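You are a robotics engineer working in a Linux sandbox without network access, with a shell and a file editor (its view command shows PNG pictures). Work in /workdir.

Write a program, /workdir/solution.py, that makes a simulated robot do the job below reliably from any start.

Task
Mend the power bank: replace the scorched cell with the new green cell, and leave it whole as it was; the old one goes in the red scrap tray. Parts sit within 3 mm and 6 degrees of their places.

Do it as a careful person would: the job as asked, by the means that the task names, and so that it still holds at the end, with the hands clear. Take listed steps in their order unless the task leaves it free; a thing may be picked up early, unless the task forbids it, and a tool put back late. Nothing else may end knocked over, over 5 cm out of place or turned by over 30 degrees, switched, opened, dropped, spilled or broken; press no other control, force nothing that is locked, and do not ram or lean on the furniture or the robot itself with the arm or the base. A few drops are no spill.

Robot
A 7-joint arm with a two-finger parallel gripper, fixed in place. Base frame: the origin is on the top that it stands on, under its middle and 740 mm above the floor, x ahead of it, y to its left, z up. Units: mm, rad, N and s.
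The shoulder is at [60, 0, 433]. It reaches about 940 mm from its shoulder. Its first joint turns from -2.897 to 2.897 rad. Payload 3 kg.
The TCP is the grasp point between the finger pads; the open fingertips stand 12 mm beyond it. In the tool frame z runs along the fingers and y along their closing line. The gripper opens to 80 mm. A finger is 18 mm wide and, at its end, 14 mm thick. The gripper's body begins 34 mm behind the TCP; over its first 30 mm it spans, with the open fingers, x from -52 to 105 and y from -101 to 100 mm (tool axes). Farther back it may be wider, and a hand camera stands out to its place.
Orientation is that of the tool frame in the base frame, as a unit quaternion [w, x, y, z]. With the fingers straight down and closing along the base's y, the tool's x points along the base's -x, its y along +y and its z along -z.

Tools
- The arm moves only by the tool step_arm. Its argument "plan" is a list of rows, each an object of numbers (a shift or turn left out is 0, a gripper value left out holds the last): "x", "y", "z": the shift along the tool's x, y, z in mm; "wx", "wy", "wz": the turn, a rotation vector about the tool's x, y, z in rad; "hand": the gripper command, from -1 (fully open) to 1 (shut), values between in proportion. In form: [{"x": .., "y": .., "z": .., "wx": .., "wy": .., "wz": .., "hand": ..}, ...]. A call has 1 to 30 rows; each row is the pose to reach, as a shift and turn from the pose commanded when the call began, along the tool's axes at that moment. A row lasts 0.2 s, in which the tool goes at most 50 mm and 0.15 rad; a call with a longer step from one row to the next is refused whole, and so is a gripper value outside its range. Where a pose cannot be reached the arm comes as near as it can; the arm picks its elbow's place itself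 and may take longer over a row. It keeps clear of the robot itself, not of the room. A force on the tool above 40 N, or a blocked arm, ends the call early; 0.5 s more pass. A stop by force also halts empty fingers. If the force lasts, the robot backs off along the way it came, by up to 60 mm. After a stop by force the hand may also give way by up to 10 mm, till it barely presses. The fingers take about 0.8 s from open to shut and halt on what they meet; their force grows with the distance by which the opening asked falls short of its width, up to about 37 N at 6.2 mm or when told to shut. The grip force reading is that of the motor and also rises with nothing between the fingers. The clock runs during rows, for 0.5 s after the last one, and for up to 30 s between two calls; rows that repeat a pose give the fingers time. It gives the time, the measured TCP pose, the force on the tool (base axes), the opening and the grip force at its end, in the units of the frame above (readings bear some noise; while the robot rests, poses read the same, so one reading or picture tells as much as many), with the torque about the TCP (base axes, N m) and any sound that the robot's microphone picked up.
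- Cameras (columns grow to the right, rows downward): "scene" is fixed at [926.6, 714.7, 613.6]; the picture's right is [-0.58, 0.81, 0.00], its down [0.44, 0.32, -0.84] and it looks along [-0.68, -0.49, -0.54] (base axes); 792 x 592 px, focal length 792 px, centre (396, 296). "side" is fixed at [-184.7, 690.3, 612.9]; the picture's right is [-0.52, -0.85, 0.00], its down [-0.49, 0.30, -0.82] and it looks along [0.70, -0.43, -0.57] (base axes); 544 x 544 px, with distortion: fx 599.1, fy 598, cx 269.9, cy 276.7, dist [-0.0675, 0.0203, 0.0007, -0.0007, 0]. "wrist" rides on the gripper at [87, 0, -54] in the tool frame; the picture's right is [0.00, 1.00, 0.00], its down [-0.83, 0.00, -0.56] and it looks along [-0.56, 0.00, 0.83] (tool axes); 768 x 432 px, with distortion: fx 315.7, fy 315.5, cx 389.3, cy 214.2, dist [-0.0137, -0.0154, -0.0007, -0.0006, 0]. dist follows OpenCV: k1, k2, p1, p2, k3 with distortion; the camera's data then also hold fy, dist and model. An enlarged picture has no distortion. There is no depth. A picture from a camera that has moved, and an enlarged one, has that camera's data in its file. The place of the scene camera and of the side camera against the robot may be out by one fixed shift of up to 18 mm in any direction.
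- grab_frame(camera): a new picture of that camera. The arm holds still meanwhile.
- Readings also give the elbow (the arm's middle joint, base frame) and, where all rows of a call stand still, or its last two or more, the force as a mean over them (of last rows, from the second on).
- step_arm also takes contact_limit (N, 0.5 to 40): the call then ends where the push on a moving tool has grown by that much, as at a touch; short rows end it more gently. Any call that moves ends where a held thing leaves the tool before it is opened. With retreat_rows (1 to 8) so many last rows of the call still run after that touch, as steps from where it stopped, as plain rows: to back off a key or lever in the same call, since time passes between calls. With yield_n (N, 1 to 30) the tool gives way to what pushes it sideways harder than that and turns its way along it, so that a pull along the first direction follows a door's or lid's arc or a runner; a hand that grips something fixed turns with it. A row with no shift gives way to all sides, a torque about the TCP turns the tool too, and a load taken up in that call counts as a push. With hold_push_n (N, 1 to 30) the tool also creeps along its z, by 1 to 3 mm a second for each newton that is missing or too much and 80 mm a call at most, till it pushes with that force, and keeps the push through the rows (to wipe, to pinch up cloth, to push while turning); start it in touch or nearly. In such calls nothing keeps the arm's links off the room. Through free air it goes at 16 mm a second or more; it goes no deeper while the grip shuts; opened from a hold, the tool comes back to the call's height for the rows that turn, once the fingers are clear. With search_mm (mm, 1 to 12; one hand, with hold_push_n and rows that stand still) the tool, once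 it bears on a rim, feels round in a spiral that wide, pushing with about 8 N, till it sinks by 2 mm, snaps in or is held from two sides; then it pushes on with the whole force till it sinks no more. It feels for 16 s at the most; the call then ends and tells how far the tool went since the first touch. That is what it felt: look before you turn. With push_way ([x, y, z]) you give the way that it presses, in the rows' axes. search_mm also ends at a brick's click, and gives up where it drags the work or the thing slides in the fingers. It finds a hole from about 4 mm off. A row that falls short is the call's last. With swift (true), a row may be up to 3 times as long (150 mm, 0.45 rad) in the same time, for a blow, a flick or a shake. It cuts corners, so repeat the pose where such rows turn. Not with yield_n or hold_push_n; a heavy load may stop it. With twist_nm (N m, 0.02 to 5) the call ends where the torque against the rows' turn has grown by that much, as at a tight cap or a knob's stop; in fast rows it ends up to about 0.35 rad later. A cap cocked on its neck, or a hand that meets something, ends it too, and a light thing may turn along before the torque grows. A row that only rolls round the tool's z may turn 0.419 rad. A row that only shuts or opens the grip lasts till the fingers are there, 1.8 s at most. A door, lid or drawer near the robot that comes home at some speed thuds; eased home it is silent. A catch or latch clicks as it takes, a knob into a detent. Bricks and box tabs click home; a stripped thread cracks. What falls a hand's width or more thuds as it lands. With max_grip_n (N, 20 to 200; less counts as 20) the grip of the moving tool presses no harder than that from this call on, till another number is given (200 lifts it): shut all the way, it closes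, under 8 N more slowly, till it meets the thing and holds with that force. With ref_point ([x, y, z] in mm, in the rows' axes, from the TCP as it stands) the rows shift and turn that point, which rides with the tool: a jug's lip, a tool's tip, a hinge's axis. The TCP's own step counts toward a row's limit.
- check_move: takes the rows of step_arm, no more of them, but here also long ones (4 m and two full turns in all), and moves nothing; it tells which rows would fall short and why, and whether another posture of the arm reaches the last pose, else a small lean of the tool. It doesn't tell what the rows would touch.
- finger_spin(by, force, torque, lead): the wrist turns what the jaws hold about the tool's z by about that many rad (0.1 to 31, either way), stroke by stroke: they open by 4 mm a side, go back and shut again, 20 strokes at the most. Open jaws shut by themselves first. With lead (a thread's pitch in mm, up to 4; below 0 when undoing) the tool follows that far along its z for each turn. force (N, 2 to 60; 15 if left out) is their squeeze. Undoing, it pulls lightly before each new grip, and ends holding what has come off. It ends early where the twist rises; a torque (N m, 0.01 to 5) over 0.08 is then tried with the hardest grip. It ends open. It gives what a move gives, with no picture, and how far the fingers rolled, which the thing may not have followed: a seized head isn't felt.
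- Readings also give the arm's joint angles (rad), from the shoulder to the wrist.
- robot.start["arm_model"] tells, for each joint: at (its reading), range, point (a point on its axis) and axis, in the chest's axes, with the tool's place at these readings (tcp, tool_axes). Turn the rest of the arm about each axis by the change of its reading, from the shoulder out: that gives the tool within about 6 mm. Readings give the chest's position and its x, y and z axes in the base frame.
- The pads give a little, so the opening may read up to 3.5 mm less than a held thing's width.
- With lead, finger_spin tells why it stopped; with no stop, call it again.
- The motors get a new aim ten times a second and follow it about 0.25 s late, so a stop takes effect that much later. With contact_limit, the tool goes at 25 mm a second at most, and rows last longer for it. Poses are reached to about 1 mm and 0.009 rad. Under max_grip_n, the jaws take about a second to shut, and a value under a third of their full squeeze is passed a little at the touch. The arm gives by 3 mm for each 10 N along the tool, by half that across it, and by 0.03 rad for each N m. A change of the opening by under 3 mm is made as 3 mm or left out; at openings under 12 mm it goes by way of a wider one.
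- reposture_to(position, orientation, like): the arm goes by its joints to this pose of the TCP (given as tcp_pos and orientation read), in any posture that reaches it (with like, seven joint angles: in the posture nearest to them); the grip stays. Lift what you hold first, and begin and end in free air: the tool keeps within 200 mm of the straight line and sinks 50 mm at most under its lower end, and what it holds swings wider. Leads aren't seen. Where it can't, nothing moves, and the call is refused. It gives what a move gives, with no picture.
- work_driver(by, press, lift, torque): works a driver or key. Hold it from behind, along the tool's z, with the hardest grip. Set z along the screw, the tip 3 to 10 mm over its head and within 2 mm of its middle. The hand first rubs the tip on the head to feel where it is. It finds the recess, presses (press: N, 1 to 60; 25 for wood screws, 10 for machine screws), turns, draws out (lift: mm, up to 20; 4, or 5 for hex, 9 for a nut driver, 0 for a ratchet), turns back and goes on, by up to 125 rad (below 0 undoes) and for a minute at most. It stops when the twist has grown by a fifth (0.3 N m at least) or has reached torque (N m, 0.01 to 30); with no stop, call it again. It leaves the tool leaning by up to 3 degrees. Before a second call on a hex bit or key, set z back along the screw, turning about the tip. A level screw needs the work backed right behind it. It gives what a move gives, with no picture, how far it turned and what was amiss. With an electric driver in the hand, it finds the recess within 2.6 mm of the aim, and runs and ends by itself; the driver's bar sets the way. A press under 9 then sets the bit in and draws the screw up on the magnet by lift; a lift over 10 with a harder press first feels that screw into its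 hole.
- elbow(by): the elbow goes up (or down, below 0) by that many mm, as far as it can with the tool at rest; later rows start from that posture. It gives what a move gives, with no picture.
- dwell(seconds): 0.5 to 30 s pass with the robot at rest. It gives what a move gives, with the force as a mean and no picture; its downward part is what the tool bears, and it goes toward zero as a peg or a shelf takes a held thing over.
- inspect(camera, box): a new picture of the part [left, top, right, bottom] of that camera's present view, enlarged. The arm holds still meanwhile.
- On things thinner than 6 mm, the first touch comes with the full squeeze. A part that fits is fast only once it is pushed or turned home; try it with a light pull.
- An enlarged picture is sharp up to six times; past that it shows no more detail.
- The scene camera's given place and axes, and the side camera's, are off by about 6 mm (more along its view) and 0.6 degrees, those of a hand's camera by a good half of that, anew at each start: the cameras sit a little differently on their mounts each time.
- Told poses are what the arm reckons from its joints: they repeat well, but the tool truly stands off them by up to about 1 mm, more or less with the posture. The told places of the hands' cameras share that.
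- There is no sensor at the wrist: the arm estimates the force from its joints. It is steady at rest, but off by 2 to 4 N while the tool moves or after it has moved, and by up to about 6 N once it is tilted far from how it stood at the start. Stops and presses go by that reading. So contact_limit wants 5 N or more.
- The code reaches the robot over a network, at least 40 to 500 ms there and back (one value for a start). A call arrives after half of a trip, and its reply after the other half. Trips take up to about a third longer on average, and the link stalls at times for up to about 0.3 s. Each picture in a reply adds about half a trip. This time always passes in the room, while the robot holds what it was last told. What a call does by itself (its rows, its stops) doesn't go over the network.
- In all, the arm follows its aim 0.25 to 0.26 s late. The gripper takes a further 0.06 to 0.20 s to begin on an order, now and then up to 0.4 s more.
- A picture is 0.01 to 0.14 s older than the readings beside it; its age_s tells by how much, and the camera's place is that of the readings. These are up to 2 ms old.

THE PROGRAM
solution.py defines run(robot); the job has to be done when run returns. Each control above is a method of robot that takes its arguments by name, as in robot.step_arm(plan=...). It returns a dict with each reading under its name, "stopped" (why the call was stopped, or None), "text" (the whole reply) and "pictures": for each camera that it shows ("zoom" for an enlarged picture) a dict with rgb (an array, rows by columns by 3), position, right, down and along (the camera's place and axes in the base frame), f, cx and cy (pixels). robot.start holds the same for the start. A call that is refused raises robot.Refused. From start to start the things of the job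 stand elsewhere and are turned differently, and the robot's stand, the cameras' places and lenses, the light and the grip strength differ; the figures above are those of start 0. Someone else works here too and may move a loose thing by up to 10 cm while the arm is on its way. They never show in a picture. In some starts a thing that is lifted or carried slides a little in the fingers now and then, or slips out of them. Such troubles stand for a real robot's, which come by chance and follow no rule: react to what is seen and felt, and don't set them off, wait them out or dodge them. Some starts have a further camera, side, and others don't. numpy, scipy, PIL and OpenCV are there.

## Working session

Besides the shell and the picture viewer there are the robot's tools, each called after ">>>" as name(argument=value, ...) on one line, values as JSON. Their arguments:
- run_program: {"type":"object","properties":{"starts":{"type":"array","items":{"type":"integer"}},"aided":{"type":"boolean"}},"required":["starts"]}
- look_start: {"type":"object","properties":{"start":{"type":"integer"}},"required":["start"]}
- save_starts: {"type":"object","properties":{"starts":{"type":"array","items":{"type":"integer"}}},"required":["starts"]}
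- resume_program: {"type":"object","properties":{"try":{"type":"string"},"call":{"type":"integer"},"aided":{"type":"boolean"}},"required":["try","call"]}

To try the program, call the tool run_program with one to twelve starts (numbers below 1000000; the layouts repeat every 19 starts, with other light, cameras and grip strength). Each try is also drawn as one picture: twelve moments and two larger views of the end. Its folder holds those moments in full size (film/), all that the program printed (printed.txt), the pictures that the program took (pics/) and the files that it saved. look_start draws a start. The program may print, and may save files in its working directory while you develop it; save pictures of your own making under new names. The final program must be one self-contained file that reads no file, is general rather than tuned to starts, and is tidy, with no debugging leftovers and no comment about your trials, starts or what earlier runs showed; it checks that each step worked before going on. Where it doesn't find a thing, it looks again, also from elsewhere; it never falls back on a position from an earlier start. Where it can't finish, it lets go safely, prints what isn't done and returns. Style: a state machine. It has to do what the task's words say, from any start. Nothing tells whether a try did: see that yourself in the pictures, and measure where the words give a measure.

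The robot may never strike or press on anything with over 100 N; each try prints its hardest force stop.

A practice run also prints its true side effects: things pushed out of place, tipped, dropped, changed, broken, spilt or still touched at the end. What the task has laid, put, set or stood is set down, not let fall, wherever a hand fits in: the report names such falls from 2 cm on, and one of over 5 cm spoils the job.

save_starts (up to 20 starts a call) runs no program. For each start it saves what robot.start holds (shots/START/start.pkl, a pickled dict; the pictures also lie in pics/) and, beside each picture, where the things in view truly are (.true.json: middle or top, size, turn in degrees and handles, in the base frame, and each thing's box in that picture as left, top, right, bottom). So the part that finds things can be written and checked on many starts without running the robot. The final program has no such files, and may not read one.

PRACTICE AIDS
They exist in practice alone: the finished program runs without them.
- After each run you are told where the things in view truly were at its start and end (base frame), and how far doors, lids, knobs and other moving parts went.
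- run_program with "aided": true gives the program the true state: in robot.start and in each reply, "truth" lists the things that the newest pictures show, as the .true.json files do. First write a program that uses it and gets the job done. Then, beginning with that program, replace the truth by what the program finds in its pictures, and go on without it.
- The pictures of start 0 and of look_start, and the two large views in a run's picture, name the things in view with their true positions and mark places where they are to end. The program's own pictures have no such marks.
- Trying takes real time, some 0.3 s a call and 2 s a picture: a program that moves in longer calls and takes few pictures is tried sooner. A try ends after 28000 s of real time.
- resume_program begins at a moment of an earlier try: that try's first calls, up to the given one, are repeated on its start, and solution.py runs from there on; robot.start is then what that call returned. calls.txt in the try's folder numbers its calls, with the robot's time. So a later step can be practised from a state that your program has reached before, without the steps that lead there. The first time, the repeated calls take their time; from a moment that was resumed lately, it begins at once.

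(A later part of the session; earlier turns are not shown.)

```bash
cd /workdir && cat src/d_arm.py src/e_bench.py
```

```text
# ------------------------------------------------------------------------ arm

SHOULDER = np.array([60.0, 0.0, 433.0])
UPPER_ARM, FOREARM, WRIST_OFFSET = 327.0, 393.0, 88.0
WRIST = Pose([0, 0, -210])              # in the tool frame
FINGERTIP = 12.0                        # beyond the TCP
WIDE_OPEN = 80.0


class Setback(Exception):
    """A step went wrong; the program looks again and tries anew."""


class Missing(Setback):
    """A search of the whole bench was in vain."""


class Obstructed(Setback):
    """Something is in the way; it may have been moved there."""


def heading(pose):
    """The level direction in which the hand camera looks."""
    return np.arctan2(-pose.R[1, 0], -pose.R[0, 0])


def polar(pose):
    """Distance and bearing from the shoulder, and the last joint's rough turn."""
    x, y, _ = pose.p - SHOULDER
    bearing = np.arctan2(y, x)
    return np.array([np.hypot(x, y), bearing, wrap(heading(pose) - bearing - np.pi / 4)])


def strain(tool):
    """0 for a pose that the arm reaches with its elbow up, and more the less it does."""
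    wrist = tool @ WRIST
    radius, bearing, twist = polar(wrist)
    outward, sideways, up = turn(z=-bearing) @ tool.R[:, 2]
    pitch = np.arctan2(outward, -up)
    out = radius - WRIST_OFFSET * np.cos(pitch)
    down = SHOULDER[2] - wrist.p[2] + WRIST_OFFSET * np.sin(pitch)
    reach = np.hypot(out, down)
    corner = np.arccos(min((FOREARM ** 2 + reach ** 2 - UPPER_ARM ** 2) / (2 * FOREARM * reach), 1))
    fold = pitch + corner - np.arctan2(out, down) + 0.6 * abs(sideways)
    return (10 * max(fold - 0.34, 0) + max(270 - radius, radius - 720, 0) / 25
            + 3 * max(abs(twist) + 1.2 * np.arccos(min(-up, 1)) - 2.6, 0))


def leg(start, end, stride, swing):
    """Poses from start to end, round the shoulder and within the wrist's range."""
    a, b = polar(start), polar(end)
    spin = (b - a)[1:].sum()
    tilt = (Pose(R=start.R).inverse @ turn(z=-spin) @ Pose(R=end.R)).six[3:]
    length = np.linalg.norm([b[0] - a[0], (b[1] - a[1]) * max(a[0], b[0]), end.p[2] - start.p[2]])
    count = int(np.ceil(max(length / stride, (abs(spin) + np.linalg.norm(tilt)) / swing, 1)))
    poses = []
    for t in np.arange(1, count + 1) / count:
        radius, bearing, _ = a + t * (b - a)
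        xy = SHOULDER[:2] + radius * np.array([np.cos(bearing), np.sin(bearing)])
        R = turn(z=t * spin).R @ start.R @ turn(*(t * tilt)).R
        poses.append(Pose([*xy, start.p[2] + t * (end.p[2] - start.p[2])], R))
    return poses


def finger_points(opening, side):
    """Points on one finger, in the tool frame."""
    return np.array([[x, side * (opening / 2 + t * (14 + 0.4 * max(-z, 0))), z]
                     for z in (FINGERTIP, 5, -2, -10, -18, -26, -34)
                     for x in (-9, 0, 9) for t in (0, 0.5, 1)])


def both_fingers(opening):
    return np.r_[finger_points(opening, 1), finger_points(opening, -1)]


HAND_BODY = np.array(
    [[x, y, -34] for x in np.linspace(-52, 80, 8) for y in np.linspace(-102, 102, 23)]
    + [[105, y, -58] for y in np.linspace(-102, 102, 11)]
    + [[x, y, z] for x in (-52, 25, 105) for y in (-102, 0, 102) for z in (-70, -105)]
    + [[80 * np.cos(a), 80 * np.sin(a), z] for a in np.arange(8) * np.pi / 4 for z in (-170, -260)])


class Arm:
    """Moves the arm to absolute poses, and takes the hand camera's pictures."""

    def __init__(self, robot):
        self.robot = robot
        self.reading = robot.start
        self.aim = self.pose            # the commanded pose, which rows start from
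        self.opening = float(robot.start["grip_width"])
        self.eye = Eye()
        self.lens = Picture(robot.start["pictures"]["wrist"], self.eye)
        self.mount = self.pose.inverse @ self.lens.told
        self.offset = np.zeros(3)       # the true grasp point, in the tool frame
        self.load = None                # the part in the fingers
        self.hold = None                # its pose in the tool frame
        self.snapped = False            # whether a catch was last heard to close

    @property
    def pose(self):
        quaternion = np.roll(self.reading["orientation"], -1)
        return Pose(self.reading["tcp_pos"], Rotation.from_quat(quaternion).as_matrix())

    @property
    def width(self):
        return float(self.reading["grip_width"])

    def rows(self, poses):
        """The plan for the poses. Its turns run on smoothly past a half turn."""
        back, last, plan = self.aim.inverse, np.zeros(3), []
        for pose in poses:
            six = (back @ pose).six
            if np.linalg.norm(six[3:] - last) > np.pi:
                six[3:] -= 2 * np.pi * unit(six[3:])
            last = six[3:]
            plan.append(dict(zip(("x", "y", "z", "wx", "wy", "wz"), map(float, six))))
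        return plan

    def send(self, plan, **options):
        self.reading = self.robot.step_arm(plan=plan, **options)
        for line in self.reading["text"].splitlines():
            if line.startswith("heard"):
                for sound in re.findall(r"snap|pop", line):
                    self.snapped = sound == "snap"

    def step(self, poses, **options):
        """Run one call of rows. Tells whether it ended at a touch."""
        self.send(self.rows(poses), **options)
        stopped, pose = self.reading["stopped"], self.pose
        short = "out of reach" in self.reading["text"]
        miss = (poses[-1].inverse @ pose).six
        off = max(np.linalg.norm(miss[:3]), 100 * np.linalg.norm(miss[3:]))
        if stopped or short:
            self.aim = pose
        elif off > 1.5:
            self.aim = poses[-1] if options else pose
        else:
            self.aim = poses[-1] @ Pose.of(0.3 * miss)
        if self.load and abs(self.width - self.load.width) > 6:
            part, self.load = self.load, None
            part.pose, part.views = pose @ self.hold, []
            raise Setback(f"the {part.name} has left the fingers")
        if stopped and "contact_limit" not in options:
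            raise Setback(f"the arm was stopped: {stopped}")
        if short and off > 3:
            raise Setback("a pose is out of reach")
        return bool(stopped)

    def follow(self, *waypoints):
        """Go through free air, more gently with a load."""
        stride, swing = (25, 0.1) if self.load else (42, 0.14)
        poses = [self.aim]
        for waypoint in waypoints:
            poses += leg(poses[-1], waypoint, stride, swing) + [waypoint]
        for first in range(1, len(poses), 21):
            self.step(poses[first:first + 21])

    def can_follow(self, waypoints):
        poses = [self.aim]
        for waypoint in waypoints:
            poses += leg(poses[-1], waypoint, 150, 0.6)
        try:
            reply = self.robot.check_move(plan=self.rows(poses[1:]))
        except self.robot.Refused:
            return False
        return "short" not in reply["text"]

    def reposture(self, pose):
        """Go to the pose by the joints, ending with the elbow up and the forearm unturned."""
        quaternion = np.roll(Rotation.from_matrix(pose.R).as_quat(), 1)
        joints = [float(polar(pose)[1]), 0.3, 0.0, 2.1, 0.0, 0.8, -0.8]
        self.reading = self.robot.reposture_to(
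            position=pose.p.tolist(), orientation=quaternion.tolist(), like=joints)
        self.aim = self.pose

    def feel(self, shift, force, stride=1.5):
        """Move straight by the shift till a touch. Tells whether there was one."""
        count = int(min(np.ceil(np.linalg.norm(shift) / stride), 30))
        poses = [self.aim + np.multiply(shift, k / count) for k in range(1, count + 1)]
        return self.step(poses, contact_limit=force)

    def settle(self, goal, tolerance):
        """Go to a nearby pose, and correct what the readings show to be off."""
        self.follow(goal)
        for _ in range(6):
            miss = goal.p - self.pose.p
            if (np.abs(miss @ goal.R) <= tolerance).all():
                return
            self.step([self.aim + miss * 0.5])

    def jaws(self, opening):
        if abs(opening - self.opening) > 0.1:
            self.send([{"hand": float(1 - 2 * opening / WIDE_OPEN)}])
            self.opening = opening

    def release(self, opening):
        part, self.load = self.load, None
        part.pose, part.views = self.pose @ self.hold, []
        self.jaws(opening)

    def look(self, points=None):
        """A picture of the hand camera, enlarged round the points if given."""
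        size = self.lens.size
        low, high = np.zeros(2), size
        if points is not None:
            pixels = self.lens.project(points, self.pose @ self.mount @ self.eye.error)
            low, high = np.clip(pixels.min(0), 0, size), np.clip(pixels.max(0), 0, size)
        half = size * np.clip(((high - low + 12) / size).max(), 1 / 5, 1) / 2
        middle = np.clip((low + high) / 2, half, size - half)
        box = [int(round(edge)) for edge in (*(middle - half), *(middle + half))]
        data = self.robot.inspect(camera="wrist", box=box)["pictures"]["zoom"]
        hand = self.pose @ Pose(self.offset)
        screens = [(Solid(finger_points(self.width + 1, side)), hand) for side in (1, -1)]
        if self.load:
            screens += [(solid, self.pose @ self.hold) for solid in self.load.shape]
        return Picture(data, self.eye, screens)

    def vantage(self, target, distance, yaw, pitch):
        """The tool pose from which the hand camera looks straight at the target."""
        tool = turn(z=yaw) @ HAND_DOWN @ turn(y=pitch)
        camera = tool @ self.mount
        return tool + (target - distance * camera.R[:, 2] - camera.p)


# ---------------------------------------------------------------------- grips

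# The tool's pose in the part's frame; the grip of least cost is the one to prefer.
Grip = namedtuple("Grip", "pose width opening cost")


def either_way(pose, width, opening, cost=0.0):
    """A grip from above at the pose, with the camera toward either end."""
    return [Grip(pose @ HAND_DOWN @ way, width, opening, cost) for way in (Pose(), HALF_TURN)]


def same_way(a, b):
    """Whether two grips don't turn the camera toward opposite ends of the part."""
    return a.pose.R[0, 0] * b.pose.R[0, 0] >= 0


def across(y, z):
    """The place of a grip whose fingers close along the part's x."""
    return flat(0, y, z, np.pi / 2)


def lid_grips():
    for x, z, opening in product((0, 18, -18, 38, -38), (-10, 1), (74, 65)):
        cost = abs(x) / 50 + (z + 10) / 8 + (74 - opening) / 10
        yield from either_way(Pose([x, 0, z]), 58.6, opening, cost)


def strap_grips():
    """By its ends or across it; from aslant, to right it when it has toppled; or to shift it."""
    length, width, thickness = 47.0, 14.5, 5.0
    plate, middle = Pose([0, 0, -3]), Pose([0, 0, -7.85])
    for opening in (60, 53):
        yield from either_way(Pose([0, 0, 3.6]), length, opening, (60 - opening) / 10)
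    for y in (0, 13, -13):
        yield from either_way(across(y, 4.5), width, 25, 1.5 + abs(y) / 13)
    for y, roll in product((0, 10, -10), (0.45, -0.45)):
        yield from either_way(plate @ Pose([0, y, 0]) @ turn(x=roll) @ across(0, 8), width, 25, 4)
    for side, pitch in product((1, -1), np.arange(0.2, 3.2, 0.07)):
        for x, z in [(3.5, 9.5), (7.8, 10.8)]:
            pose = plate @ turn(y=side * pitch) @ Pose([side * x, 0, z])
            yield from either_way(pose, length, 56, 2 + 2 * pitch + x / 5)
    for y in (0, 13, -13, 22, -22):
        yield from either_way(plate @ turn(y=np.pi) @ across(y, 10.5), width, 25, 9)
    for side, pitch in product((1, -1), (np.pi / 2, 1.28)):
        sideways = turn(y=side * pitch)
        yield from either_way(middle @ sideways @ across(0, 7), width, 25, 11 - pitch)
        for y, z in product((17, -17, 24, -24), (10, 15)):
            cost = 10 - pitch + z / 10
            yield from either_way(plate @ sideways @ across(y, z), thickness, 14, cost)


# A finger is thicker than the gap between the cells, so in the bank a cell is
# held with the hand leaning outward and the tips just past the cell's middle.
CELL_RADIUS = 9.2
CELL_WIDTH, CELL_LENGTH = 17.0, 64.0    # as the jaws read them
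BAY_LEAN = np.radians(22)
BAY_OPENING = 22.5
BAY_DEPTH = 2.7
BAY_GRIP_X = -4.0                       # between the clips and the strap's post


def lean(seat):
    return turn(x=-np.sign(seat.p[1]) * BAY_LEAN)


def bay_grips(seat):
    pose = lean(seat) @ Pose([BAY_GRIP_X, 0, FINGERTIP - BAY_DEPTH])
    return either_way(pose, CELL_WIDTH, BAY_OPENING, 1.5)


def cell_grips():
    """Grips that suit the bank, then others to shift a cell that leaves no room for those."""
    for roll, opening in [(0, 32), (0, 25), (0.12, 25), (-0.12, 25), (0.21, 24), (-0.21, 24)]:
        for x in (0, 4, -5):
            pose = turn(x=roll) @ Pose([BAY_GRIP_X + x, 0, FINGERTIP - 5 + 12 * abs(roll)])
            cost = 2 * abs(roll) + (32 - opening + abs(x)) / 20
            yield from either_way(pose, CELL_WIDTH, opening, cost)
    for seat in SEATS:
        yield from bay_grips(seat)
    for pitch in (0, 0.35, -0.35):
        slant = turn(y=pitch) @ Pose([0, 0, FINGERTIP - 4])
        for x in (0, 11, -11, 20, -20):
            cost = 3.5 + abs(x) / 40 + abs(pitch)
            yield from either_way(Pose([x, 0, 0]) @ slant, CELL_WIDTH, 26, cost)
        for y in (0, 5, -5):
            cost = 4 + abs(y) / 10 + abs(pitch)
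            yield from either_way(across(y, 0) @ slant, CELL_LENGTH, 74, cost)
    for x in (BAY_GRIP_X, 7, -15):      # by the very tips, which stay above the board's cradles
        yield from either_way(Pose([x, 0, FINGERTIP + 0.5]), CELL_WIDTH, 26, 9 + abs(x) / 40)


# ------------------------------------------------------------------ the bench

Box = namedtuple("Box", "frame low high rounding", defaults=[0.0])

TABLE = Box(Pose(), (-900, -900, -500), (900, 900, 0))
BOARD = Box(Pose(), (-260, -165, -500), (260, 135, MAT))
CRADLES = [Box(Pose([x, y, 0]), (-4, -14, 0), (4, 14, 15))
           for x in (-192, -148.5) for y in (9.5, -46.5, -102.5)]
STUDS = [Box(Pose([165.5, y, 0]), (-6, -6, 0), (6, 6, 18)) for y in (-96, -63)]
LEAFLET_ZONE = Box(Pose([0, -172, 0]) @ turn(x=0.58), (-340, -300, -50), (340, 0, 350))
VISE_BOXES = [Box(Pose(), (x0, -y, 0), (x1, y, top)) for x0, x1, y, top in [
    (-80, 80, 45, 20), (-73, 73, 18, 34),                       # foot and jaws
    (-57, 57, 30, 36), (-56, -23, 27, 44),                      # case and circuit board
    (-20, -6, 27, 52), (39, 52, 27, 52), (26, 36, 5, 52)]]      # clips and post
TRAY_WALLS = [Box(Pose(), (x0, y0, 0), (x1, y1, 26)) for x0, x1, y0, y1 in
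              [(-58, -53, -35, 35), (53, 58, -35, 35), (-58, 58, -35, -31), (-58, 58, 31, 35)]]
TRAY_FLOOR = 4.0
TRAVEL_FLOOR = 40.0                     # above whatever may lie on the board
BLIND_FLOOR = 300.0                     # above whatever may stand on the table


def placed(boxes, pose):
    return [box._replace(frame=pose @ box.frame) for box in boxes]


def clearance(points, boxes):
    """The least distance of each set of points from the boxes, negative inside one."""
    least = np.full(points.shape[:-2], np.inf)
    columns = points.reshape(-1, 3).T
    for box in boxes:
        low, high = np.array([box.low, box.high], float)[..., None]
        local = box.frame.R.T @ (columns - box.frame.p[:, None])
        outside = np.abs(local - (low + high) / 2) - (high - low) / 2
        distance = np.sqrt((np.maximum(outside, 0) ** 2).sum(0)) + np.minimum(outside.max(0), 0)
        least = np.minimum(least, distance.reshape(points.shape[:-1]).min(-1) - box.rounding)
    return least


def rolled_up(pose, up=UP):
    """The pose turned about its own x till its z is nearest to `up`."""
    y = unit(np.cross(up, pose.R[:, 0]))
    return Pose(pose.p, np.c_[pose.R[:, 0], y, np.cross(pose.R[:, 0], y)])


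def headroom(tool, opening):
    """How high the lowest point of the hand is."""
    return (tool @ np.r_[HAND_BODY, both_fingers(opening)])[:, 2].min()


class Bench:
    """Where things are, and which ways and places are free."""

    def __init__(self, arm):
        self.arm = arm
        self.board = None
        self.bank = None
        leaning = [turn(y=0.35), turn(y=-0.35)]
        askew = [turn(x=0.45), turn(x=-0.45)]
        fallen = [turn(y=1.45), turn(y=-1.45), turn(y=np.pi)]
        self.lid = Part("lid", LID, lid_grips(), leaning + askew, LID_HOME)
        self.strap = Part("strap", STRAP, strap_grips(), fallen + askew, STRAP_HOME)
        self.old = Part("scorched cell", cell_shape("brown"), cell_grips(), leaning)
        self.new = Part("new cell", cell_shape("green"), cell_grips(), leaning)
        self.tray = Part("scrap tray", TRAY)
        self.blocked = []               # places where something unknown was met

    def is_cell(self, part):
        return part in (self.old, self.new)

    def sound_cells(self):
        """The poses of the bank's cells that are not known to be scorched."""
        return [self.bank @ seat for seat in SEATS if seat is not self.new.home]

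    def obstacles(self, target=None):
        """Boxes round all that is known, but for the part to be gripped and the load."""
        if self.board is None:
            return []
        boxes = placed(CRADLES + STUDS + [LEAFLET_ZONE], self.board) + placed(VISE_BOXES, self.bank)
        boxes += [Box(pose, (-25, 0, 0), (25, 0, 0), CELL_RADIUS) for pose in self.sound_cells()]
        for part in (self.lid, self.strap, self.old, self.new, self.tray):
            if part.pose is None or part in (target, self.arm.load):
                continue
            if part is self.tray and target and span(target.pose.p, part.pose.p) < 60:
                boxes += placed(TRAY_WALLS, part.pose)
            else:
                boxes.append(Box(part.pose, part.low, part.high))
        return boxes

    def over_bank(self, part):
        """Whether any of the part lies on the vise."""
        outline = (self.bank.inverse @ part.pose) @ box_points(part.low, part.high)
        return clearance(outline * [1, 1, 0], VISE_BOXES[:1]) < 2

    def is_home(self, part, slack=4.0):
        """Whether the part is so near its place in the bank, and the right way round."""
        local = (self.bank @ part.home).inverse @ part.pose
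        if self.is_cell(part):
            local = rolled_up(local)
        elif part is self.strap and local.R[0, 0] < 0:
            local = local @ HALF_TURN
        points = corners(part.low, part.high)
        return np.linalg.norm(local @ points - points, axis=1).max() < slack

    def hand_points(self):
        points = [HAND_BODY, both_fingers(self.arm.width)]
        if self.arm.load:
            points.append(self.arm.hold @ box_points(self.arm.load.low, self.arm.load.high))
        return np.concatenate(points)

    def room_for_hand(self, tools, opening, boxes):
        """The least gap round the fingers at these tool poses, or None where the hand can't be.

        The hand's body and the ground are known with a margin, so their gaps count thrice.
        """
        fingers, body = (np.concatenate([tool @ points for tool in tools])
                         for points in (both_fingers(opening), HAND_BODY))
        ground = placed([BOARD, TABLE], self.board)
        rest = min(clearance(body, boxes + ground), clearance(fingers, ground))
        return min(clearance(fingers, boxes), 3 * rest) if rest > 0.3 else None

    def route(self, goal, *then):
        """The lowest free way to the goal from which the arm can go on, or None."""
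        if abs(polar(goal)[2]) > np.radians(155):
            return None
        start, hand, boxes = self.arm.aim, self.hand_points(), self.obstacles()
        floor, checks = BLIND_FLOOR if self.board is None else TRAVEL_FLOOR, 0
        for height in np.arange(min(start.p[2], goal.p[2]), 420, 8):
            a = start.at_height(max(start.p[2], height))
            for b in [goal, goal.at_height(height)] if height > goal.p[2] else [goal]:
                swept = np.concatenate([pose @ hand for pose in [a] + leg(a, b, 15, 0.15)])
                if swept[:, 2].min() < floor or clearance(swept, boxes) < 7:
                    continue
                way = ([a] if height > start.p[2] else []) + ([goal] if b is goal else [b, goal])
                if self.arm.can_follow(way + list(then)):
                    return way
                checks += 1
                if checks > 1:
                    return None
        return None

    def view(self, target, distance, yaw=None, pitch=0.5):
        """Bring the hand camera over the target, as near to the wish as it can be."""
        yaw = heading(self.arm.aim) if yaw is None else yaw
        hand, boxes, options = self.hand_points(), self.obstacles(), []
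        swings = np.arange(-5, 7) * np.pi / 6
        for swing, nod, farther in product(swings, (0, -0.25, 0.25, -0.5), (0, 50)):
            pose = self.arm.vantage(target, distance + farther, yaw + swing, pitch + nod)
            options.append((abs(swing) + 4 * abs(nod) + farther / 40 + 2 * strain(pose), pose))
        for pose in cheapest_first(options)[:40]:
            points = pose @ hand
            if points[:, 2].min() > TRAVEL_FLOOR and clearance(points, boxes) > 15:
                way = self.route(pose)
                if way:
                    return self.arm.follow(*way)
        raise Setback("there is no place to look from")

    def unwind(self):
        """If the forearm has rolled over, the arm reaches little: turn it back, high up."""
        arm = self.arm
        roll, bend = arm.reading["joint angles"][4:6]
        if arm.load or self.board is None or abs(roll) < 1.5 or bend > 0:
            return
        spot = self.board @ [0, 60, BLIND_FLOOR]
        outward = flat(*spot, polar(Pose(spot))[1])
        hand = turn(z=heading(arm.aim) - polar(arm.aim)[1]) @ HAND_DOWN
        for slant in (0.5, 0.3, 0.7):
            way = self.route(outward @ turn(y=-slant) @ hand)
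            if way:
                arm.follow(*way)
                return arm.reposture(outward @ hand)

    def set_down_postures(self, part):
        """How the hand can set the held part on level 0 and how it will then lie, upright first."""
        tool = self.arm.hold.inverse
        for side in np.array([0, 1, -1, 2]) * np.pi / 2:
            for slant, gap in product((0, 0.1, -0.1, 0.2, -0.2, 0.3, -0.3), (0, 3)):
                posture = part.resting(turn(y=side + slant), gap)
                if headroom(posture @ tool, part.width + 14) > 1:
                    yield posture, part.resting(turn(y=side), 0)
                    break

    def stands(self, part):
        """Level tops for the part, each with the obstacles there and its cost.

        On the parked lid the hand has room to lean, as it must to right the strap.
        """
        yield Box(self.board @ Pose([0, 0, MAT]), (-252, -140), (252, 127)), self.obstacles(), 0
        if part is self.strap and self.lid.pose.tilt < 0.03:
            yield Box(self.lid.pose, (-50, -27), (50, 27)), self.obstacles(self.lid), 100

    def free_places(self, part, posture, lying):
        """Where the held part can be set down, each with the tool's pose to take it up again."""
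        reserved = list(self.blocked)
        if part is not self.new and self.new.pose is not None:
            reserved.append(Box(self.new.pose, (-50, -35, -9), (50, 35, 9)))
        tool = posture @ self.arm.hold.inverse
        grip = min((grip for grip in part.grips if headroom(lying @ grip.pose, grip.opening) > 1),
                   key=lambda grip: grip.cost - (grip is part.grip)
                   + 0.01 * angle_between(tool, lying @ grip.pose))
        tools = tool, lying @ grip.pose
        outline = lying @ box_points(part.low, part.high, 12)
        bodies = [(outline, 1), (tools[0] @ both_fingers(min(part.width + 14, WIDE_OPEN)), 1),
                  (tools[1] @ both_fingers(grip.opening), 1),
                  (tools[0] @ HAND_BODY, 3), (tools[1] @ HAND_BODY, 3)]
        # The lid stays in line with the bank, so that it can't tip off it sideways.
        # Small parts go to the open side, away from the leaflet and the cradles.
        low, high = (-30, 24) if part is self.lid else (48, 84)
        options = []
        for (top, boxes, cost), yaw in product(self.stands(part), np.arange(-3, 5) * np.pi / 4):
            spots = np.array(list(product(range(-240, 241, 12), range(-120, 121, 12), [0])))
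            there = (spots[:, None] + turn(z=yaw) @ outline)[..., :2]
            gaps = np.where(((there > top.low) & (there < top.high)).all((1, 2)), 22.0, 0.0)
            for points, weight in bodies:
                spots, gaps = spots[gaps > 5], gaps[gaps > 5]
                there = top.frame @ (spots[:, None] + turn(z=yaw) @ points)
                gaps = np.minimum(gaps, weight * clearance(there, boxes + reserved))
            for spot, gap in zip(spots[gaps > 5], gaps[gaps > 5]):
                place = top.frame @ flat(*spot, yaw)
                if not any(strain(place @ tool) for tool in tools):
                    far = span(place.p, self.bank.p) + 0.3 * span(place.p, self.arm.aim.p)
                    astray = max(low - spot[1], spot[1] - high, 0)
                    options.append((cost + far + 2 * astray + 40 * abs(yaw) - 7 * gap,
                                    (place @ posture, place @ tools[1])))
        return cheapest_first(options)
```

```bash
cd /workdir && cat src/a_core.py src/b_shapes.py devtail.py drops.sh
```

```text
"""Mend the power bank: swap its scorched cell for the new green one.

Lengths are in mm, angles in rad, forces in N. The bank frame has its origin
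on the table under the middle of the lid, x away from the USB end and z up.
"""
import re
from collections import Counter, namedtuple
from contextlib import suppress
from itertools import product

import cv2
import numpy as np
from scipy.spatial import ConvexHull
from scipy.spatial.transform import Rotation

UP = np.array([0.0, 0.0, 1.0])


# ---------------------------------------------------------------- rigid poses

class Pose:
    """A rigid transform. `a @ b` chains poses, `a @ points` moves points."""

    def __init__(self, p=(0, 0, 0), R=None):
        self.p = np.array(p, float)
        self.R = np.eye(3) if R is None else np.array(R, float)

    @classmethod
    def of(cls, six):
        """The pose of a shift followed by a rotation vector."""
        return cls(six[:3], cv2.Rodrigues(np.array(six[3:6], float))[0])

    def __matmul__(self, other):
        if isinstance(other, Pose):
            return Pose(self.R @ other.p + self.p, self.R @ other.R)
        return np.asarray(other, float) @ self.R.T + self.p

    def __add__(self, shift):
        return Pose(self.p + shift, self.R)

    @property
    def inverse(self):
        return Pose(-self.R.T @ self.p, self.R.T)

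    @property
    def six(self):
        return np.r_[self.p, Rotation.from_matrix(self.R).as_rotvec()]

    @property
    def yaw(self):
        return np.arctan2(self.R[1, 0], self.R[0, 0])

    @property
    def tilt(self):
        return np.arccos(np.clip(self.R[2, 2], -1, 1))

    def at_height(self, z):
        return Pose([self.p[0], self.p[1], z], self.R)


def turn(x=0.0, y=0.0, z=0.0):
    return Pose.of([0, 0, 0, x, y, z])


def flat(x, y, z, yaw=0.0):
    return Pose.of([x, y, z, 0, 0, yaw])


def wrap(angle, period=2 * np.pi):
    return (angle + period / 2) % period - period / 2


def unit(v):
    return v / np.linalg.norm(v, axis=-1, keepdims=True)


def span(a, b):
    """The level distance between two points."""
    return float(np.hypot(a[0] - b[0], a[1] - b[1]))


def angle_between(a, b):
    return np.arccos(np.clip((np.trace(a.R.T @ b.R) - 1) / 2, -1, 1))


def box_points(low, high, spacing=10.0):
    axes = [np.linspace(a, b, int((b - a) / spacing) + 2) for a, b in zip(low, high)]
    return np.stack(np.meshgrid(*axes), -1).reshape(-1, 3)


def corners(low, high):
    return np.array(list(product(*zip(low, high))), float)


def cheapest_first(options):
    """The choices of (cost, choice) pairs."""
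    return [choice for _, choice in sorted(options, key=lambda option: option[0])]


HAND_DOWN = turn(y=np.pi)       # fingers down, the hand camera looking along +x
HALF_TURN = turn(z=np.pi)


# --------------------------------------------------------------------- shapes

class Solid:
    """A convex piece of a thing, and the colour by which its outline shows.

    A `faint` one shows only against the thing's other pieces.
    """

    def __init__(self, points, colour=None, faint=False):
        self.points = np.array(points, float)
        self.colour = colour
        self.faint = faint
        self.faces = np.unique(ConvexHull(self.points).equations.round(4), axis=0)

    def hides(self, eye, points):
        """Which sight lines from the eye to the points pass through it."""
        start = self.faces[:, :3] @ eye + self.faces[:, 3] + 0.25
        slope = (points - eye) @ self.faces[:, :3].T
        with np.errstate(divide="ignore", invalid="ignore"):
            cross = -start / slope
        enter = np.where(slope < 0, cross, 0).max(1)
        leave = np.where(slope >= 0, cross, 1).min(1)
        return enter < np.minimum(leave, 1)


def ring(length, width, radius, z, steps=6):
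    """Points round a level rectangle with rounded corners."""
    points = []
    for k, (sx, sy) in enumerate([(1, 1), (-1, 1), (-1, -1), (1, -1)]):
        for a in (k + np.linspace(0, 1, steps)) * np.pi / 2:
            points.append([sx * (length / 2 - radius) + radius * np.cos(a),
                           sy * (width / 2 - radius) + radius * np.sin(a), z])
    return points


def block(length, width, bottom, top, radius, bevel=0.0):
    """Points of a block with rounded corners and a rounded upper edge."""
    points = ring(length, width, radius, bottom)
    for a in np.linspace(0, np.pi / 2, 5 if bevel else 1):
        inset = bevel * (1 - np.cos(a))
        points += ring(length - 2 * inset, width - 2 * inset, max(radius - inset, 0.05),
                       top - bevel * (1 - np.sin(a)))
    return points


def peg(radius, bottom, top):
    """Points of a cylinder along z."""
    return [point for z in (bottom, top) for point in ring(2 * radius, 2 * radius, radius, z, 9)]


def rod(x0, x1, radius):
    """Points of a cylinder along x."""
    return [[x, radius * np.cos(a), radius * np.sin(a)]
            for x in (x0, x1) for a in np.arange(32) * np.pi / 16]


def cell_shape(colour):
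    return [Solid(rod(-21.5, 31.8, 9.15), colour),
            Solid(rod(-31.1, -21.5, 9.22) + rod(-32, -31.1, 8.35), "red"),
            Solid(rod(31.8, 32.6, 9.1), "not " + colour, faint=True)]


class Part:
    """A movable thing: its shape, how it may lie and be gripped, and where it was last seen."""

    def __init__(self, name, shape, grips=(), toppled=(), home=None):
        self.name = name
        self.shape = shape
        self.grips = sorted(grips, key=lambda grip: grip.cost)
        self.postures = [Pose(), *toppled]
        self.home = home                # its place in the bank frame
        self.grip = None                # the one that is known to serve there
        self.width = 0.0                # between the fingers
        self.points = np.concatenate([solid.points for solid in shape])
        self.low, self.high = self.points.min(0), self.points.max(0)
        self.middle = (self.low + self.high) / 2
        self.pose = None
        self.views = []                 # the pictures that the pose was taken from

    def resting(self, pose, level):
        """The pose shifted up or down till the part stands on the level."""
        return pose + UP * (level - (pose @ self.points)[:, 2].min())


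# The lid and the strap have their origin in the middle of their top, a cell in
# its middle with the red plus end toward -x, the tray in the middle of its foot.
LID = [Solid(block(114, 59.1, -27.1, 0, 3.9, 2.2), "white")]
STRAP = [Solid(block(15.7, 47.7, -6, 0, 1.8, 0.5), "orange"), Solid(peg(5.2, -15.7, -6), "orange"),
         Solid(peg(2.4, -15.7, -15.6), "not orange", faint=True)]       # plate, socket and hole
TRAY = [Solid(ring(115.3, 70.5, 8.6, 24.3) + ring(112, 67, 5, 0), "red")]
SCRAP = [Solid(rod(-21.5, 32.6, 9.15), "not red")]     # a cell as it shows in the tray
MAT = 6.0                               # top of the blue board, in the bank frame
LID_HOME = Pose([0, 0, 63.0])
STRAP_HOME = Pose([31.3, 0, 60.5])
SEATS = [Pose([16.0, side * 15.55, 44.4]) for side in (1, -1)]
VISE = [Solid(block(159.3, 89.5, MAT, 20.5, 5.6), "not blue"), Solid(block(146, 40, 21, 35, 1))]
CLOSED_BANK = VISE + [Solid(LID_HOME @ LID[0].points, "white"), Solid(block(115, 60, 21, 35.5, 3))]
OPEN_BANK = VISE + [Solid(block(116, 61, 21, 42, 3)),
                    Solid(Pose([16, 0, 0]) @ block(68, 55, 42, 55, 1))]


# ---- dev instrumentation (not part of the final program)
import warnings; warnings.simplefilter("ignore", UserWarning)
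import functools, pickle, traceback, time as _time
np.set_printoptions(suppress=True, precision=2, linewidth=200)
_log = open("log.txt", "w"); _n = [0]; _job = [None]
def L(*a):
    print(f"[{_n[0]}]", *a, file=_log, flush=True)
def _six(p):
    j = _job[0]
    if j is not None and j.board is not None: p = j.board.inverse @ p
    return np.r_[p.p, np.degrees(Rotation.from_matrix(p.R).as_euler("xyz"))].round(2).tolist()
DROPS = {}; HAZARD = 0.05; SALT = 0; STOP_AFTER = None
_dropped = Counter(); _rng = [None]
def _drop_row(k):
    part = _job[0].arm.load
    if part is None or "contact_limit" in k or "hand" in k["plan"][0] or len(k["plan"]) < 2: return None
    if _dropped[part.name] >= DROPS.get(part.name, 0): return None
    moved = np.linalg.norm(np.diff([[0, 0, 0]] + [[q["x"], q["y"], q["z"]] for q in k["plan"]], axis=0), axis=1)
    for row, d in enumerate(moved):
        if d > 5 and _rng[0].random() < HAZARD * d / 20:
            _dropped[part.name] += 1
            return row
class _Robot:
    def __init__(s, r): s.r = r; s.start = r.start; s.Refused = r.Refused
    def __getattr__(s, name):
        f = getattr(s.r, name)
        def call(**k):
            _n[0] += 1
            row = _drop_row(k) if name == "step_arm" else None
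            if row is None: r = f(**k)
            else:
                arm = _job[0].arm; plan = [dict(q) for q in k["plan"][:row + 3]]
                plan += [dict(plan[-1]) for _ in range(row + 3 - len(plan))]
                for q in plan[row:]: q["hand"] = float(1 - 2 * min(arm.width + 20, 80) / 80)
                f(plan=plan)
                if arm.load.name == "lid": f(plan=[{"z": -20.0}, {"z": -40.0}])
                r = dict(f(plan=[{"hand": 1.0}])); r["stopped"] = "injected"
                L("DROP", arm.load.name, "row", row, "of", len(k["plan"]))
            if name == "step_arm":
                extra = [x[:150] for x in r["text"].split("\n") if not x.startswith(("time_s", "tcp_pos", "orientation", "contact_force", "torque", "grip_w", "grasp_f", "joint a", "elbow", "chest", "joints allow", "mean f", "stops so"))]
                L("   step", len(k["plan"]), {a: b for a, b in k.items() if a != "plan"} or "", "t", r["time_s"], r["tcp_pos"], "F", r["contact_force"], "T", r["torque"], "w", r["grip_width"], extra or "", "Q", r["text"].split("joint angles: ")[1].split("\n")[0], "E", r["text"].split("elbow: ")[1].split("\n")[0], "S %.2f" % strain(_job[0].arm.aim))
            elif name == "check_move" and "short" in r["text"]: L("   check", r["text"][:150])
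            tr = {t["name"]: (t.get("centre"), t["yaw"], t.get("tilt")) for t in r.get("truth") or [] if t["name"] not in ("blue job board", "power bank leaflet", "red scrap tray")}
            if name == "inspect":
                new = {a: b for a, b in tr.items() if _seen.get(a) != b}; _seen.update(tr)
                if new: L("   TRUTH", new)
            return r
        return call
_fit = fit_shape
def fit_shape(pictures, shape, guess, freedom, reach=6.0):
    f = _fit(pictures, shape, guess, freedom, reach)
    L("  fit", shape[0].colour, [getattr(p, "n", 0) for p in pictures], _six(f.pose), "sup %.2f" % f.support)
    _fits.append(([getattr(p, "n", 0) for p in pictures], [(s.points, s.colour, s.faint) for s in shape], f.pose.six, guess.six, f.support, pictures[0].eye.error.six, pictures[0].eye.gain))
    return f
_seen = {}; _fits = []; _screens = {}
_look = Arm.look
def _look2(self, points=None):
    p = _look(self, points); p.n = _n[0]
    _screens[p.n] = [(s.points, q.six) for s, q in p.screens]
    return p
Arm.look = _look2
def _trace(cls, name):
    f = getattr(cls, name)
    @functools.wraps(f)
    def g(self, *a, **k):
        L(name.upper() if name in Job.STEPS else " " + name, *[x.name for x in a if isinstance(x, Part)])
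        try: r = f(self, *a, **k)
        except Setback as e:
            if name in Job.STEPS: L("SETBACK", e)
            raise
        except Exception:
            if name in Job.STEPS: L("EXCEPTION", traceback.format_exc())
            raise
        if name == "measure_hold": L("  hold", self.arm.hold.p.round(2), np.degrees(Rotation.from_matrix((self.arm.hold @ HAND_DOWN).R).as_euler("xyz")))
        if name == "calibrate": L("  cal", self.arm.eye.error.six * [1, 1, 1, 1e3, 1e3, 1e3], self.bank.p, np.degrees(self.bank.yaw), self.arm.eye.gain)
        if name == "draw_old_cell": L("  offset", self.arm.offset, "side", self.old.home.p[1])
        if name == "pull_off": L("  home", a[0].home.six.round(3))
        if name in ("tray_is_filled", "cells_match"): L("  " + name + " ->", r)
        if name == "approach": L("  grip", r.pose.six.round(2), np.round(r[1:], 2))
        if name == "find": L("  found", a[0].name, _six(a[0].pose))
        if name == "carry": L("  carry ->", r, _six(a[0]))
        return r
    setattr(cls, name, g)
for _k in list(Job.STEPS) + ["measure_hold", "draw_old_cell", "approach", "grasp", "take", "park", "find", "confirm", "sight_bank", "pull_off", "tray_is_filled", "cells_match", "set_down", "back_off", "find_bank", "press_home", "study", "carry", "unwind", "look_round"]:
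    if hasattr(Job, _k): _trace(Job, _k)
def run(robot):
    j = _job[0] = Job(_Robot(robot))
    _rng[0] = np.random.default_rng([SALT, int(robot.start["pictures"]["wrist"]["rgb"].sum())])
    try: j.run()
    except Exception: L(traceback.format_exc()); print(traceback.format_exc()[-600:])
    pickle.dump((_fits, _screens), open("fits.pkl", "wb"))
#!/bin/bash
# usage: drops.sh '{"lid":2}' hazard salt
cd /workdir; ./build.sh; echo "DROPS = $1; HAZARD = $2; SALT = $3" >> solution.py
```

```bash
cd /workdir && cat src/c_vision.py
```

```text
# --------------------------------------------------------------------- vision

MAT_COLOUR = np.array([69.0, 92.0, 122.0])      # in neutral light


class Eye:
    """What has been learnt about a camera: its misplacement and colour cast."""

    def __init__(self):
        self.error = Pose()
        self.gain = np.ones(3)


class Picture:
    """One picture, taken as that of a pinhole camera."""

    def __init__(self, data, eye, screens=()):
        self.eye = eye
        self.screens = screens      # solids in the way, each with its pose
        self.raw = cv2.GaussianBlur(data["rgb"].astype(np.float32), (0, 0), 0.8)
        self.size = np.array(self.raw.shape[1::-1])
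        self.focal = float(data["f"])
        self.centre = np.array([data["cx"], data["cy"]], float)
        u, _, vt = np.linalg.svd(np.c_[data["right"], data["down"], data["along"]])
        self.told = Pose(data["position"], u @ vt)
        self.develop()

    def develop(self):
        gain = self.eye.gain.astype(np.float32)
        self.rgb = np.minimum(self.raw * gain, 255 * gain.min())
        self.maps = {}

    def balance(self):
        """Learn the camera's colour cast, taking the bluest patches for the board."""
        patches = cv2.resize(self.raw, None, fx=1 / 8, fy=1 / 8, interpolation=cv2.INTER_AREA)
        blueness = (patches[..., 2] - patches[..., 0]) / (patches.sum(2) + 40)
        mat = np.median(patches[blueness >= np.percentile(blueness, 92)], 0)
        self.eye.gain = MAT_COLOUR / np.maximum(mat, 10)
        self.develop()
        return self

    @property
    def camera(self):
        return self.told @ self.eye.error

    def project(self, points, camera=None):
        local = (camera or self.camera).inverse @ points
        return self.centre + self.focal * local[..., :2] / np.maximum(local[..., 2:], 1)

    def colour(self, name):
        """A map that is near 1 on the named colour and near 0 off it."""
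        if name.startswith("not "):
            return 1 - self.colour(name[4:])
        if name not in self.maps:
            total = self.rgb.sum(2) + 40
            r, g, b = (self.rgb[..., k] / total for k in range(3))
            self.maps[name] = np.clip(COLOURS[name](r, g, b, total), 0, 1).astype(np.float32)
        return self.maps[name]

    def colour_at(self, name, points):
        return self.sample(self.colour(name), self.project(points))

    def sample(self, image, pixels):
        pixels = np.atleast_2d(pixels).astype(np.float32)
        grid = pixels if pixels.ndim == 3 else pixels[None]
        values = cv2.remap(image, grid[..., 0], grid[..., 1], cv2.INTER_LINEAR,
                           borderMode=cv2.BORDER_REPLICATE)
        return values if pixels.ndim == 3 else values[0]

    def shows(self, points, own=()):
        """Which points are in the picture, and not behind the hand or its load."""
        pixels = self.project(points)
        seen = ((pixels >= 2) & (pixels < self.size - 3)).all(-1)
        for solid, pose in self.screens:
            if solid not in own:
                back = pose.inverse
                seen &= ~solid.hides(back @ self.camera.p, back @ points)
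        return seen


COLOURS = {
    "blue": lambda r, g, b, total: (b - r) / 0.2,
    "green": lambda r, g, b, total: (g - np.maximum(r, b)) / 0.16,
    "red": lambda r, g, b, total: (r - g - np.maximum(g - b, 0)) / 0.25,
    "orange": lambda r, g, b, total: np.minimum(r - g, 1.5 * (g - b)) / 0.2,
    "brown": lambda r, g, b, total: np.min([r - b, 3 * (g - b), 0.7 - 3.3 * (r - g)], 0) / 0.2,
    "white": lambda r, g, b, total: np.log(total / 150) / 1.7 * np.clip(
        1.3 - 6 * np.maximum(np.abs(r - b), np.abs(g - (r + b) / 2)), 0, 1),
}


def outline(picture, shape, pose, spacing=1.5):
    """Visible points of a shape's outline: (solid, own points, pixel normals)."""
    eye = pose.inverse @ picture.camera.p
    for solid in shape:
        if solid.colour is None:
            continue
        pixels = picture.project(pose @ solid.points).astype(np.float32)
        order = cv2.convexHull(pixels, returnPoints=False)[:, 0]
        order = np.r_[order, order[0]]
        polygon = solid.points[order]
        along = np.r_[0, np.cumsum(np.linalg.norm(np.diff(polygon, axis=0), axis=1) + 1e-6)]
        marks = np.arange(spacing / 2, along[-1], spacing)
        points = np.stack([np.interp(marks, along, polygon[:, k]) for k in range(3)], 1)
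        sides = np.diff(pixels[order], axis=0)[np.searchsorted(along, marks) - 1]
        normals = unit(sides[:, ::-1] * [1, -1] + 1e-9)
        seen = picture.shows(pose @ points, shape)
        backed = np.zeros(len(points), bool)
        for other in shape:
            if other is not solid:
                seen &= ~other.hides(eye, points)
                if solid.faint or other.colour == solid.colour:
                    backed |= other.hides(eye, 2 * points - eye)
        seen &= backed == solid.faint
        if seen.any():
            yield solid, points[seen], normals[seen]


Edges = namedtuple("Edges", "picture points pixels normals scale found")
Fit = namedtuple("Fit", "pose support")


def find_edges(picture, shape, pose, reach):
    """Look across the outline, `reach` to each side, for where the colour ends."""
    for solid, points, normals in outline(picture, shape, pose):
        world = pose @ points
        scale = picture.focal / (picture.camera.inverse @ world)[:, 2]
        rows = np.arange(len(points))

        def profiles(image, middles, steps):
            return picture.sample(image, middles[:, None] + steps[:, None] * normals[:, None])

        count = np.ceil(reach * scale.mean()) + 1
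        steps = np.arange(-count - 2, count + 3)
        values = profiles(picture.colour(solid.colour), picture.project(world), steps)
        drop = (values[:, :-4] + values[:, 1:-3] - values[:, 3:-1] - values[:, 4:]) / 2
        best = np.argmax(drop * (1 - 0.5 * (steps[2:-2] / count) ** 2), 1)
        found = drop[rows, best] > 0.1
        pixels = picture.project(world) + steps[best + 2, None] * normals

        # A colour map spreads into dark surroundings; the plain picture doesn't.
        rgb = profiles(picture.rgb, pixels, np.arange(-4.0, 5.0))
        profile = np.einsum("nsc,nc->ns", rgb, rgb[:, :2].sum(1) - rgb[:, -2:].sum(1))
        slope = profile[:, :-2] - profile[:, 2:]
        best = 1 + np.argmax(slope[:, 1:-1], 1)
        a, b, c = (slope[rows, best + k] for k in (-1, 0, 1))
        shift = best - 3 + np.clip((a - c) / np.minimum(2 * (a - 2 * b + c), -1e-6), -1, 1)
        pixels += shift[:, None] * normals
        found &= ((pixels > 2) & (pixels < picture.size - 3)).all(1)
        yield Edges(picture, points, pixels, normals, scale, found)


def edge_errors(edges, pose):
    """How far each edge that was found lies off the outline."""
    return np.concatenate([np.zeros(0)] + [
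        (((e.picture.project(pose @ e.points) - e.pixels) * e.normals).sum(1) / e.scale)[e.found]
        for e in edges])


def fit_shape(pictures, shape, guess, freedom, reach=6.0):
    """Fit a shape's outline to pictures.

    `freedom` tells how far the pose may be off the guess along and about its
    own axes; six more numbers do the same for the camera's error, which is then
    fitted along with it. The support is the share of the outline that is borne
    out, in the picture where that is least.
    """
    free = np.flatnonzero(freedom)
    spread = np.array(freedom, float)[free]
    eye = pictures[0].eye
    error = eye.error

    def moved(v):
        change = np.zeros(12)
        change[free] = v * spread
        eye.error = error @ Pose.of(change[6:])
        return guess @ Pose.of(change[:6])

    v = np.zeros(len(free))
    for width in reach * np.array([1, 1, 0.6, 0.35, 0.2, 0, 0]):
        width = max(width, 1.0)
        edges = [e for p in pictures for e in find_edges(p, shape, moved(v), width)]
        for _ in range(3):
            errors = edge_errors(edges, moved(v))
            slopes = np.stack([edge_errors(edges, moved(v + 1e-3 * d)) - errors
                               for d in np.eye(len(v))], 1) / 1e-3
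            weights = 1 / (errors ** 2 + (width / 4) ** 2) / (1 + (errors / width * 2) ** 4) / 4
            v -= np.linalg.solve(slopes.T @ (slopes * weights[:, None]) + np.eye(len(v)),
                                 slopes.T @ (errors * weights) + v)
    return Fit(moved(v), min(support(p, shape, moved(v)) for p in pictures))


def support(picture, shape, pose):
    """The share of the outline along which the picture has the right edge."""
    edges = list(find_edges(picture, shape, pose, 1.5))
    total = sum(len(e.points) for e in edges)
    if total < 20:
        return 0.0
    slack = 0.45 + 1 / edges[0].scale.mean()
    return float((np.abs(edge_errors(edges, pose)) < slack).sum() / total)


def has_colours(picture, shape, pose):
    """Whether each piece of the shape shows its colour well inside its outline."""
    for solid in shape:
        if solid.colour and not solid.faint:
            points = pose @ (0.6 * solid.points + 0.4 * solid.points.mean(0))
            if np.percentile(picture.colour_at(solid.colour, points), 75) < 0.4:
                return False
    return True


class Plan:
    """Pictures redrawn as seen from straight above, for things at one level."""

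    def __init__(self, pictures, frame, half_size, level, pitch):
        self.frame, self.pitch = frame, pitch
        xs, ys = np.meshgrid(*(np.arange(-half, half, pitch) for half in half_size))
        self.points = frame.at_height(level) @ np.dstack([xs, ys, 0 * xs])
        self.sources = [(picture, picture.project(self.points),
                         picture.shows(self.points.reshape(-1, 3)).reshape(xs.shape))
                        for picture in pictures]

    def colour(self, name):
        return np.mean([picture.sample(picture.colour(name), pixels) * seen
                        for picture, pixels, seen in self.sources], 0)

    def stamp(self, points, radius):
        """The footprint of level points, as a mask round the origin."""
        mask = np.zeros((2 * radius + 1, 2 * radius + 1), np.uint8)
        hull = cv2.convexHull(np.round((points[:, :2] / self.pitch + radius) * 8).astype(np.int32))
        return cv2.fillConvexPoly(mask, hull, 1, shift=3).astype(np.float32)

    def spot(self, shape, allowed, count=4):
        """Likely level poses of a shape as (score, pose), the best first."""
        solids = [solid for solid in shape if solid.colour and not solid.faint]
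        rim = max(2, int(round(8 / self.pitch)))
        extent = max(np.hypot(*solid.points[:, :2].T).max() for solid in solids)
        radius = int(extent / self.pitch) + rim + 1
        maps = {solid.colour: self.colour(solid.colour) for solid in solids}
        disc = cv2.getStructuringElement(cv2.MORPH_ELLIPSE, (2 * rim + 1, 2 * rim + 1))
        yaws = np.arange(0, np.pi * len(maps), np.pi / 18)
        scores = []
        for yaw in yaws:
            score = 0
            for name, image in maps.items():
                body = np.max([self.stamp(turn(z=yaw) @ solid.points, radius)
                               for solid in solids if solid.colour == name], 0)
                border = cv2.dilate(body, disc) - body
                weight = 1 if name == solids[0].colour else 0.25
                score += weight * cv2.filter2D(image, -1, body / body.sum() - border / border.sum(),
                                               borderType=cv2.BORDER_CONSTANT)
            scores.append(score)
        best, which = np.max(scores, 0) * allowed, np.argmax(scores, 0)
        found = []
        for _ in range(count):
            peak = np.unravel_index(np.argmax(best), best.shape)
            if best[peak] < 0.25:
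                break
            pose = flat(*self.points[peak], self.frame.yaw + yaws[which[peak]])
            found.append((float(best[peak]), pose))
            best[np.linalg.norm(self.points - self.points[peak], axis=2) < 0.45 * extent] = 0
        return found


def spot_closed_bank(picture):
    """Rough poses of white lids that have the blue board all round them."""
    plan = Plan([picture], flat(300, 0, 0), (650, 850), LID_HOME.p[2] - 8, 4.0)
    blue = (plan.colour("blue") > 0.4).astype(np.float32)
    surround = np.zeros((71, 71), np.float32)
    cv2.circle(surround, (35, 35), 29, 1.0, 10)
    allowed = cv2.filter2D(blue, -1, surround / surround.sum()) > 0.45
    return [pose.at_height(LID_HOME.p[2]) for _, pose in plan.spot(LID, allowed)]


def darkness(picture, points, percentile):
    """By what share the darkest of the points are darker than most."""
    grey = picture.sample(picture.raw, picture.project(points)).sum(1) + 1
    return 1 - np.percentile(grey, percentile) / np.median(grey)


def has_strap_face(picture, pose):
    """Whether the strap shows a plain top, or a hole in its socket, as it should in this pose."""
    facing = pose.R[:, 2] @ unit(picture.camera.p - pose.p)
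    if facing > 0.5:
        return darkness(picture, pose @ box_points((-5, -12, 0), (5, 12, 0), 1), 1) < 0.55
    socket = pose @ box_points((-4, -4, -15.7), (4, 4, -15.7), 0.7)
    return facing > -0.7 or darkness(picture, socket, 3) > 0.35


def face_lid(picture, pose):
    """The lid's pose turned so that its print lies toward +x, or None if unclear."""
    patch = box_points((13, -14, 0), (30, 14, 0), 0.7)
    ink = [darkness(picture, pose @ way @ patch, 6) for way in (Pose(), HALF_TURN)]
    if max(ink) < 0.03 + 1.5 * min(ink):
        return None
    return pose if ink[0] > ink[1] else pose @ HALF_TURN
```

```bash
cd /workdir && for r in runs/04[23]_* runs/03*; do if grep -q "lid': (\[[^]]*\], [-0-9.]*, 1[0-9][0-9]" $r/log.txt 2>/dev/null; then echo $r; fi; done; grep -n "DROP\|SETBACK" runs/043_start33/log.txt | head -20; cat lg.sh; ls runs/043_start33 runs/043_start33/pics | head -40
```

```text
runs/042_start28
runs/042_start31
runs/042_start33
runs/043_start33
runs/043_start47
60:[49] DROP lid row 1 of 11
62:[49] SETBACK the lid has left the fingers
138:[82] DROP strap row 5 of 9
140:[82] SETBACK the strap has left the fingers
423:[230] SETBACK a pose is out of reach
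446:[240] SETBACK the lid has to be gripped anew
584:[302] SETBACK the lid catches on the way down
612:[312] SETBACK a pose is out of reach
633:[323] SETBACK the lid has to be gripped anew
764:[383] SETBACK the lid catches on the way down
787:[393] SETBACK the lid has to be gripped anew
922:[460] SETBACK the lid catches on the way down
943:[468] SETBACK something is in the way of the lid
964:[478] SETBACK there is no place for the lid
973:[480] SETBACK there is no place for the lid
982:[482] SETBACK there is no place for the lid
991:[484] SETBACK there is no place for the lid
1000:[486] SETBACK there is no place for the lid
#!/bin/bash
# lg.sh run from to : compact log
grep -v "   step\|   check\|  fit \|\]  [a-z_]* *[a-z ]*$" runs/$1/log.txt | awk -v a=$2 -v b=$3 '{n=substr($1,2)+0} n>=a && n<=b' | cut -c1-${4:-140}
runs/043_start33:
calls.txt
film
film.png
fits.pkl
log.txt
pics
printed.txt
solution.py

runs/043_start33/pics:
000_scene.json
000_scene.png
000_side.json
000_side.png
000_wrist.json
000_wrist.png
001_scene.json
001_scene.png
004_zoom.json
004_zoom.png
005_zoom.json
005_zoom.png
009_zoom.json
009_zoom.png
013_zoom.json
013_zoom.png
016_zoom.json
016_zoom.png
020_zoom.json
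020_zoom.png
023_zoom.json
023_zoom.png
027_zoom.json
027_zoom.png
030_zoom.json
030_zoom.png
035_zoom.json
035_zoom.png
039_zoom.json
```

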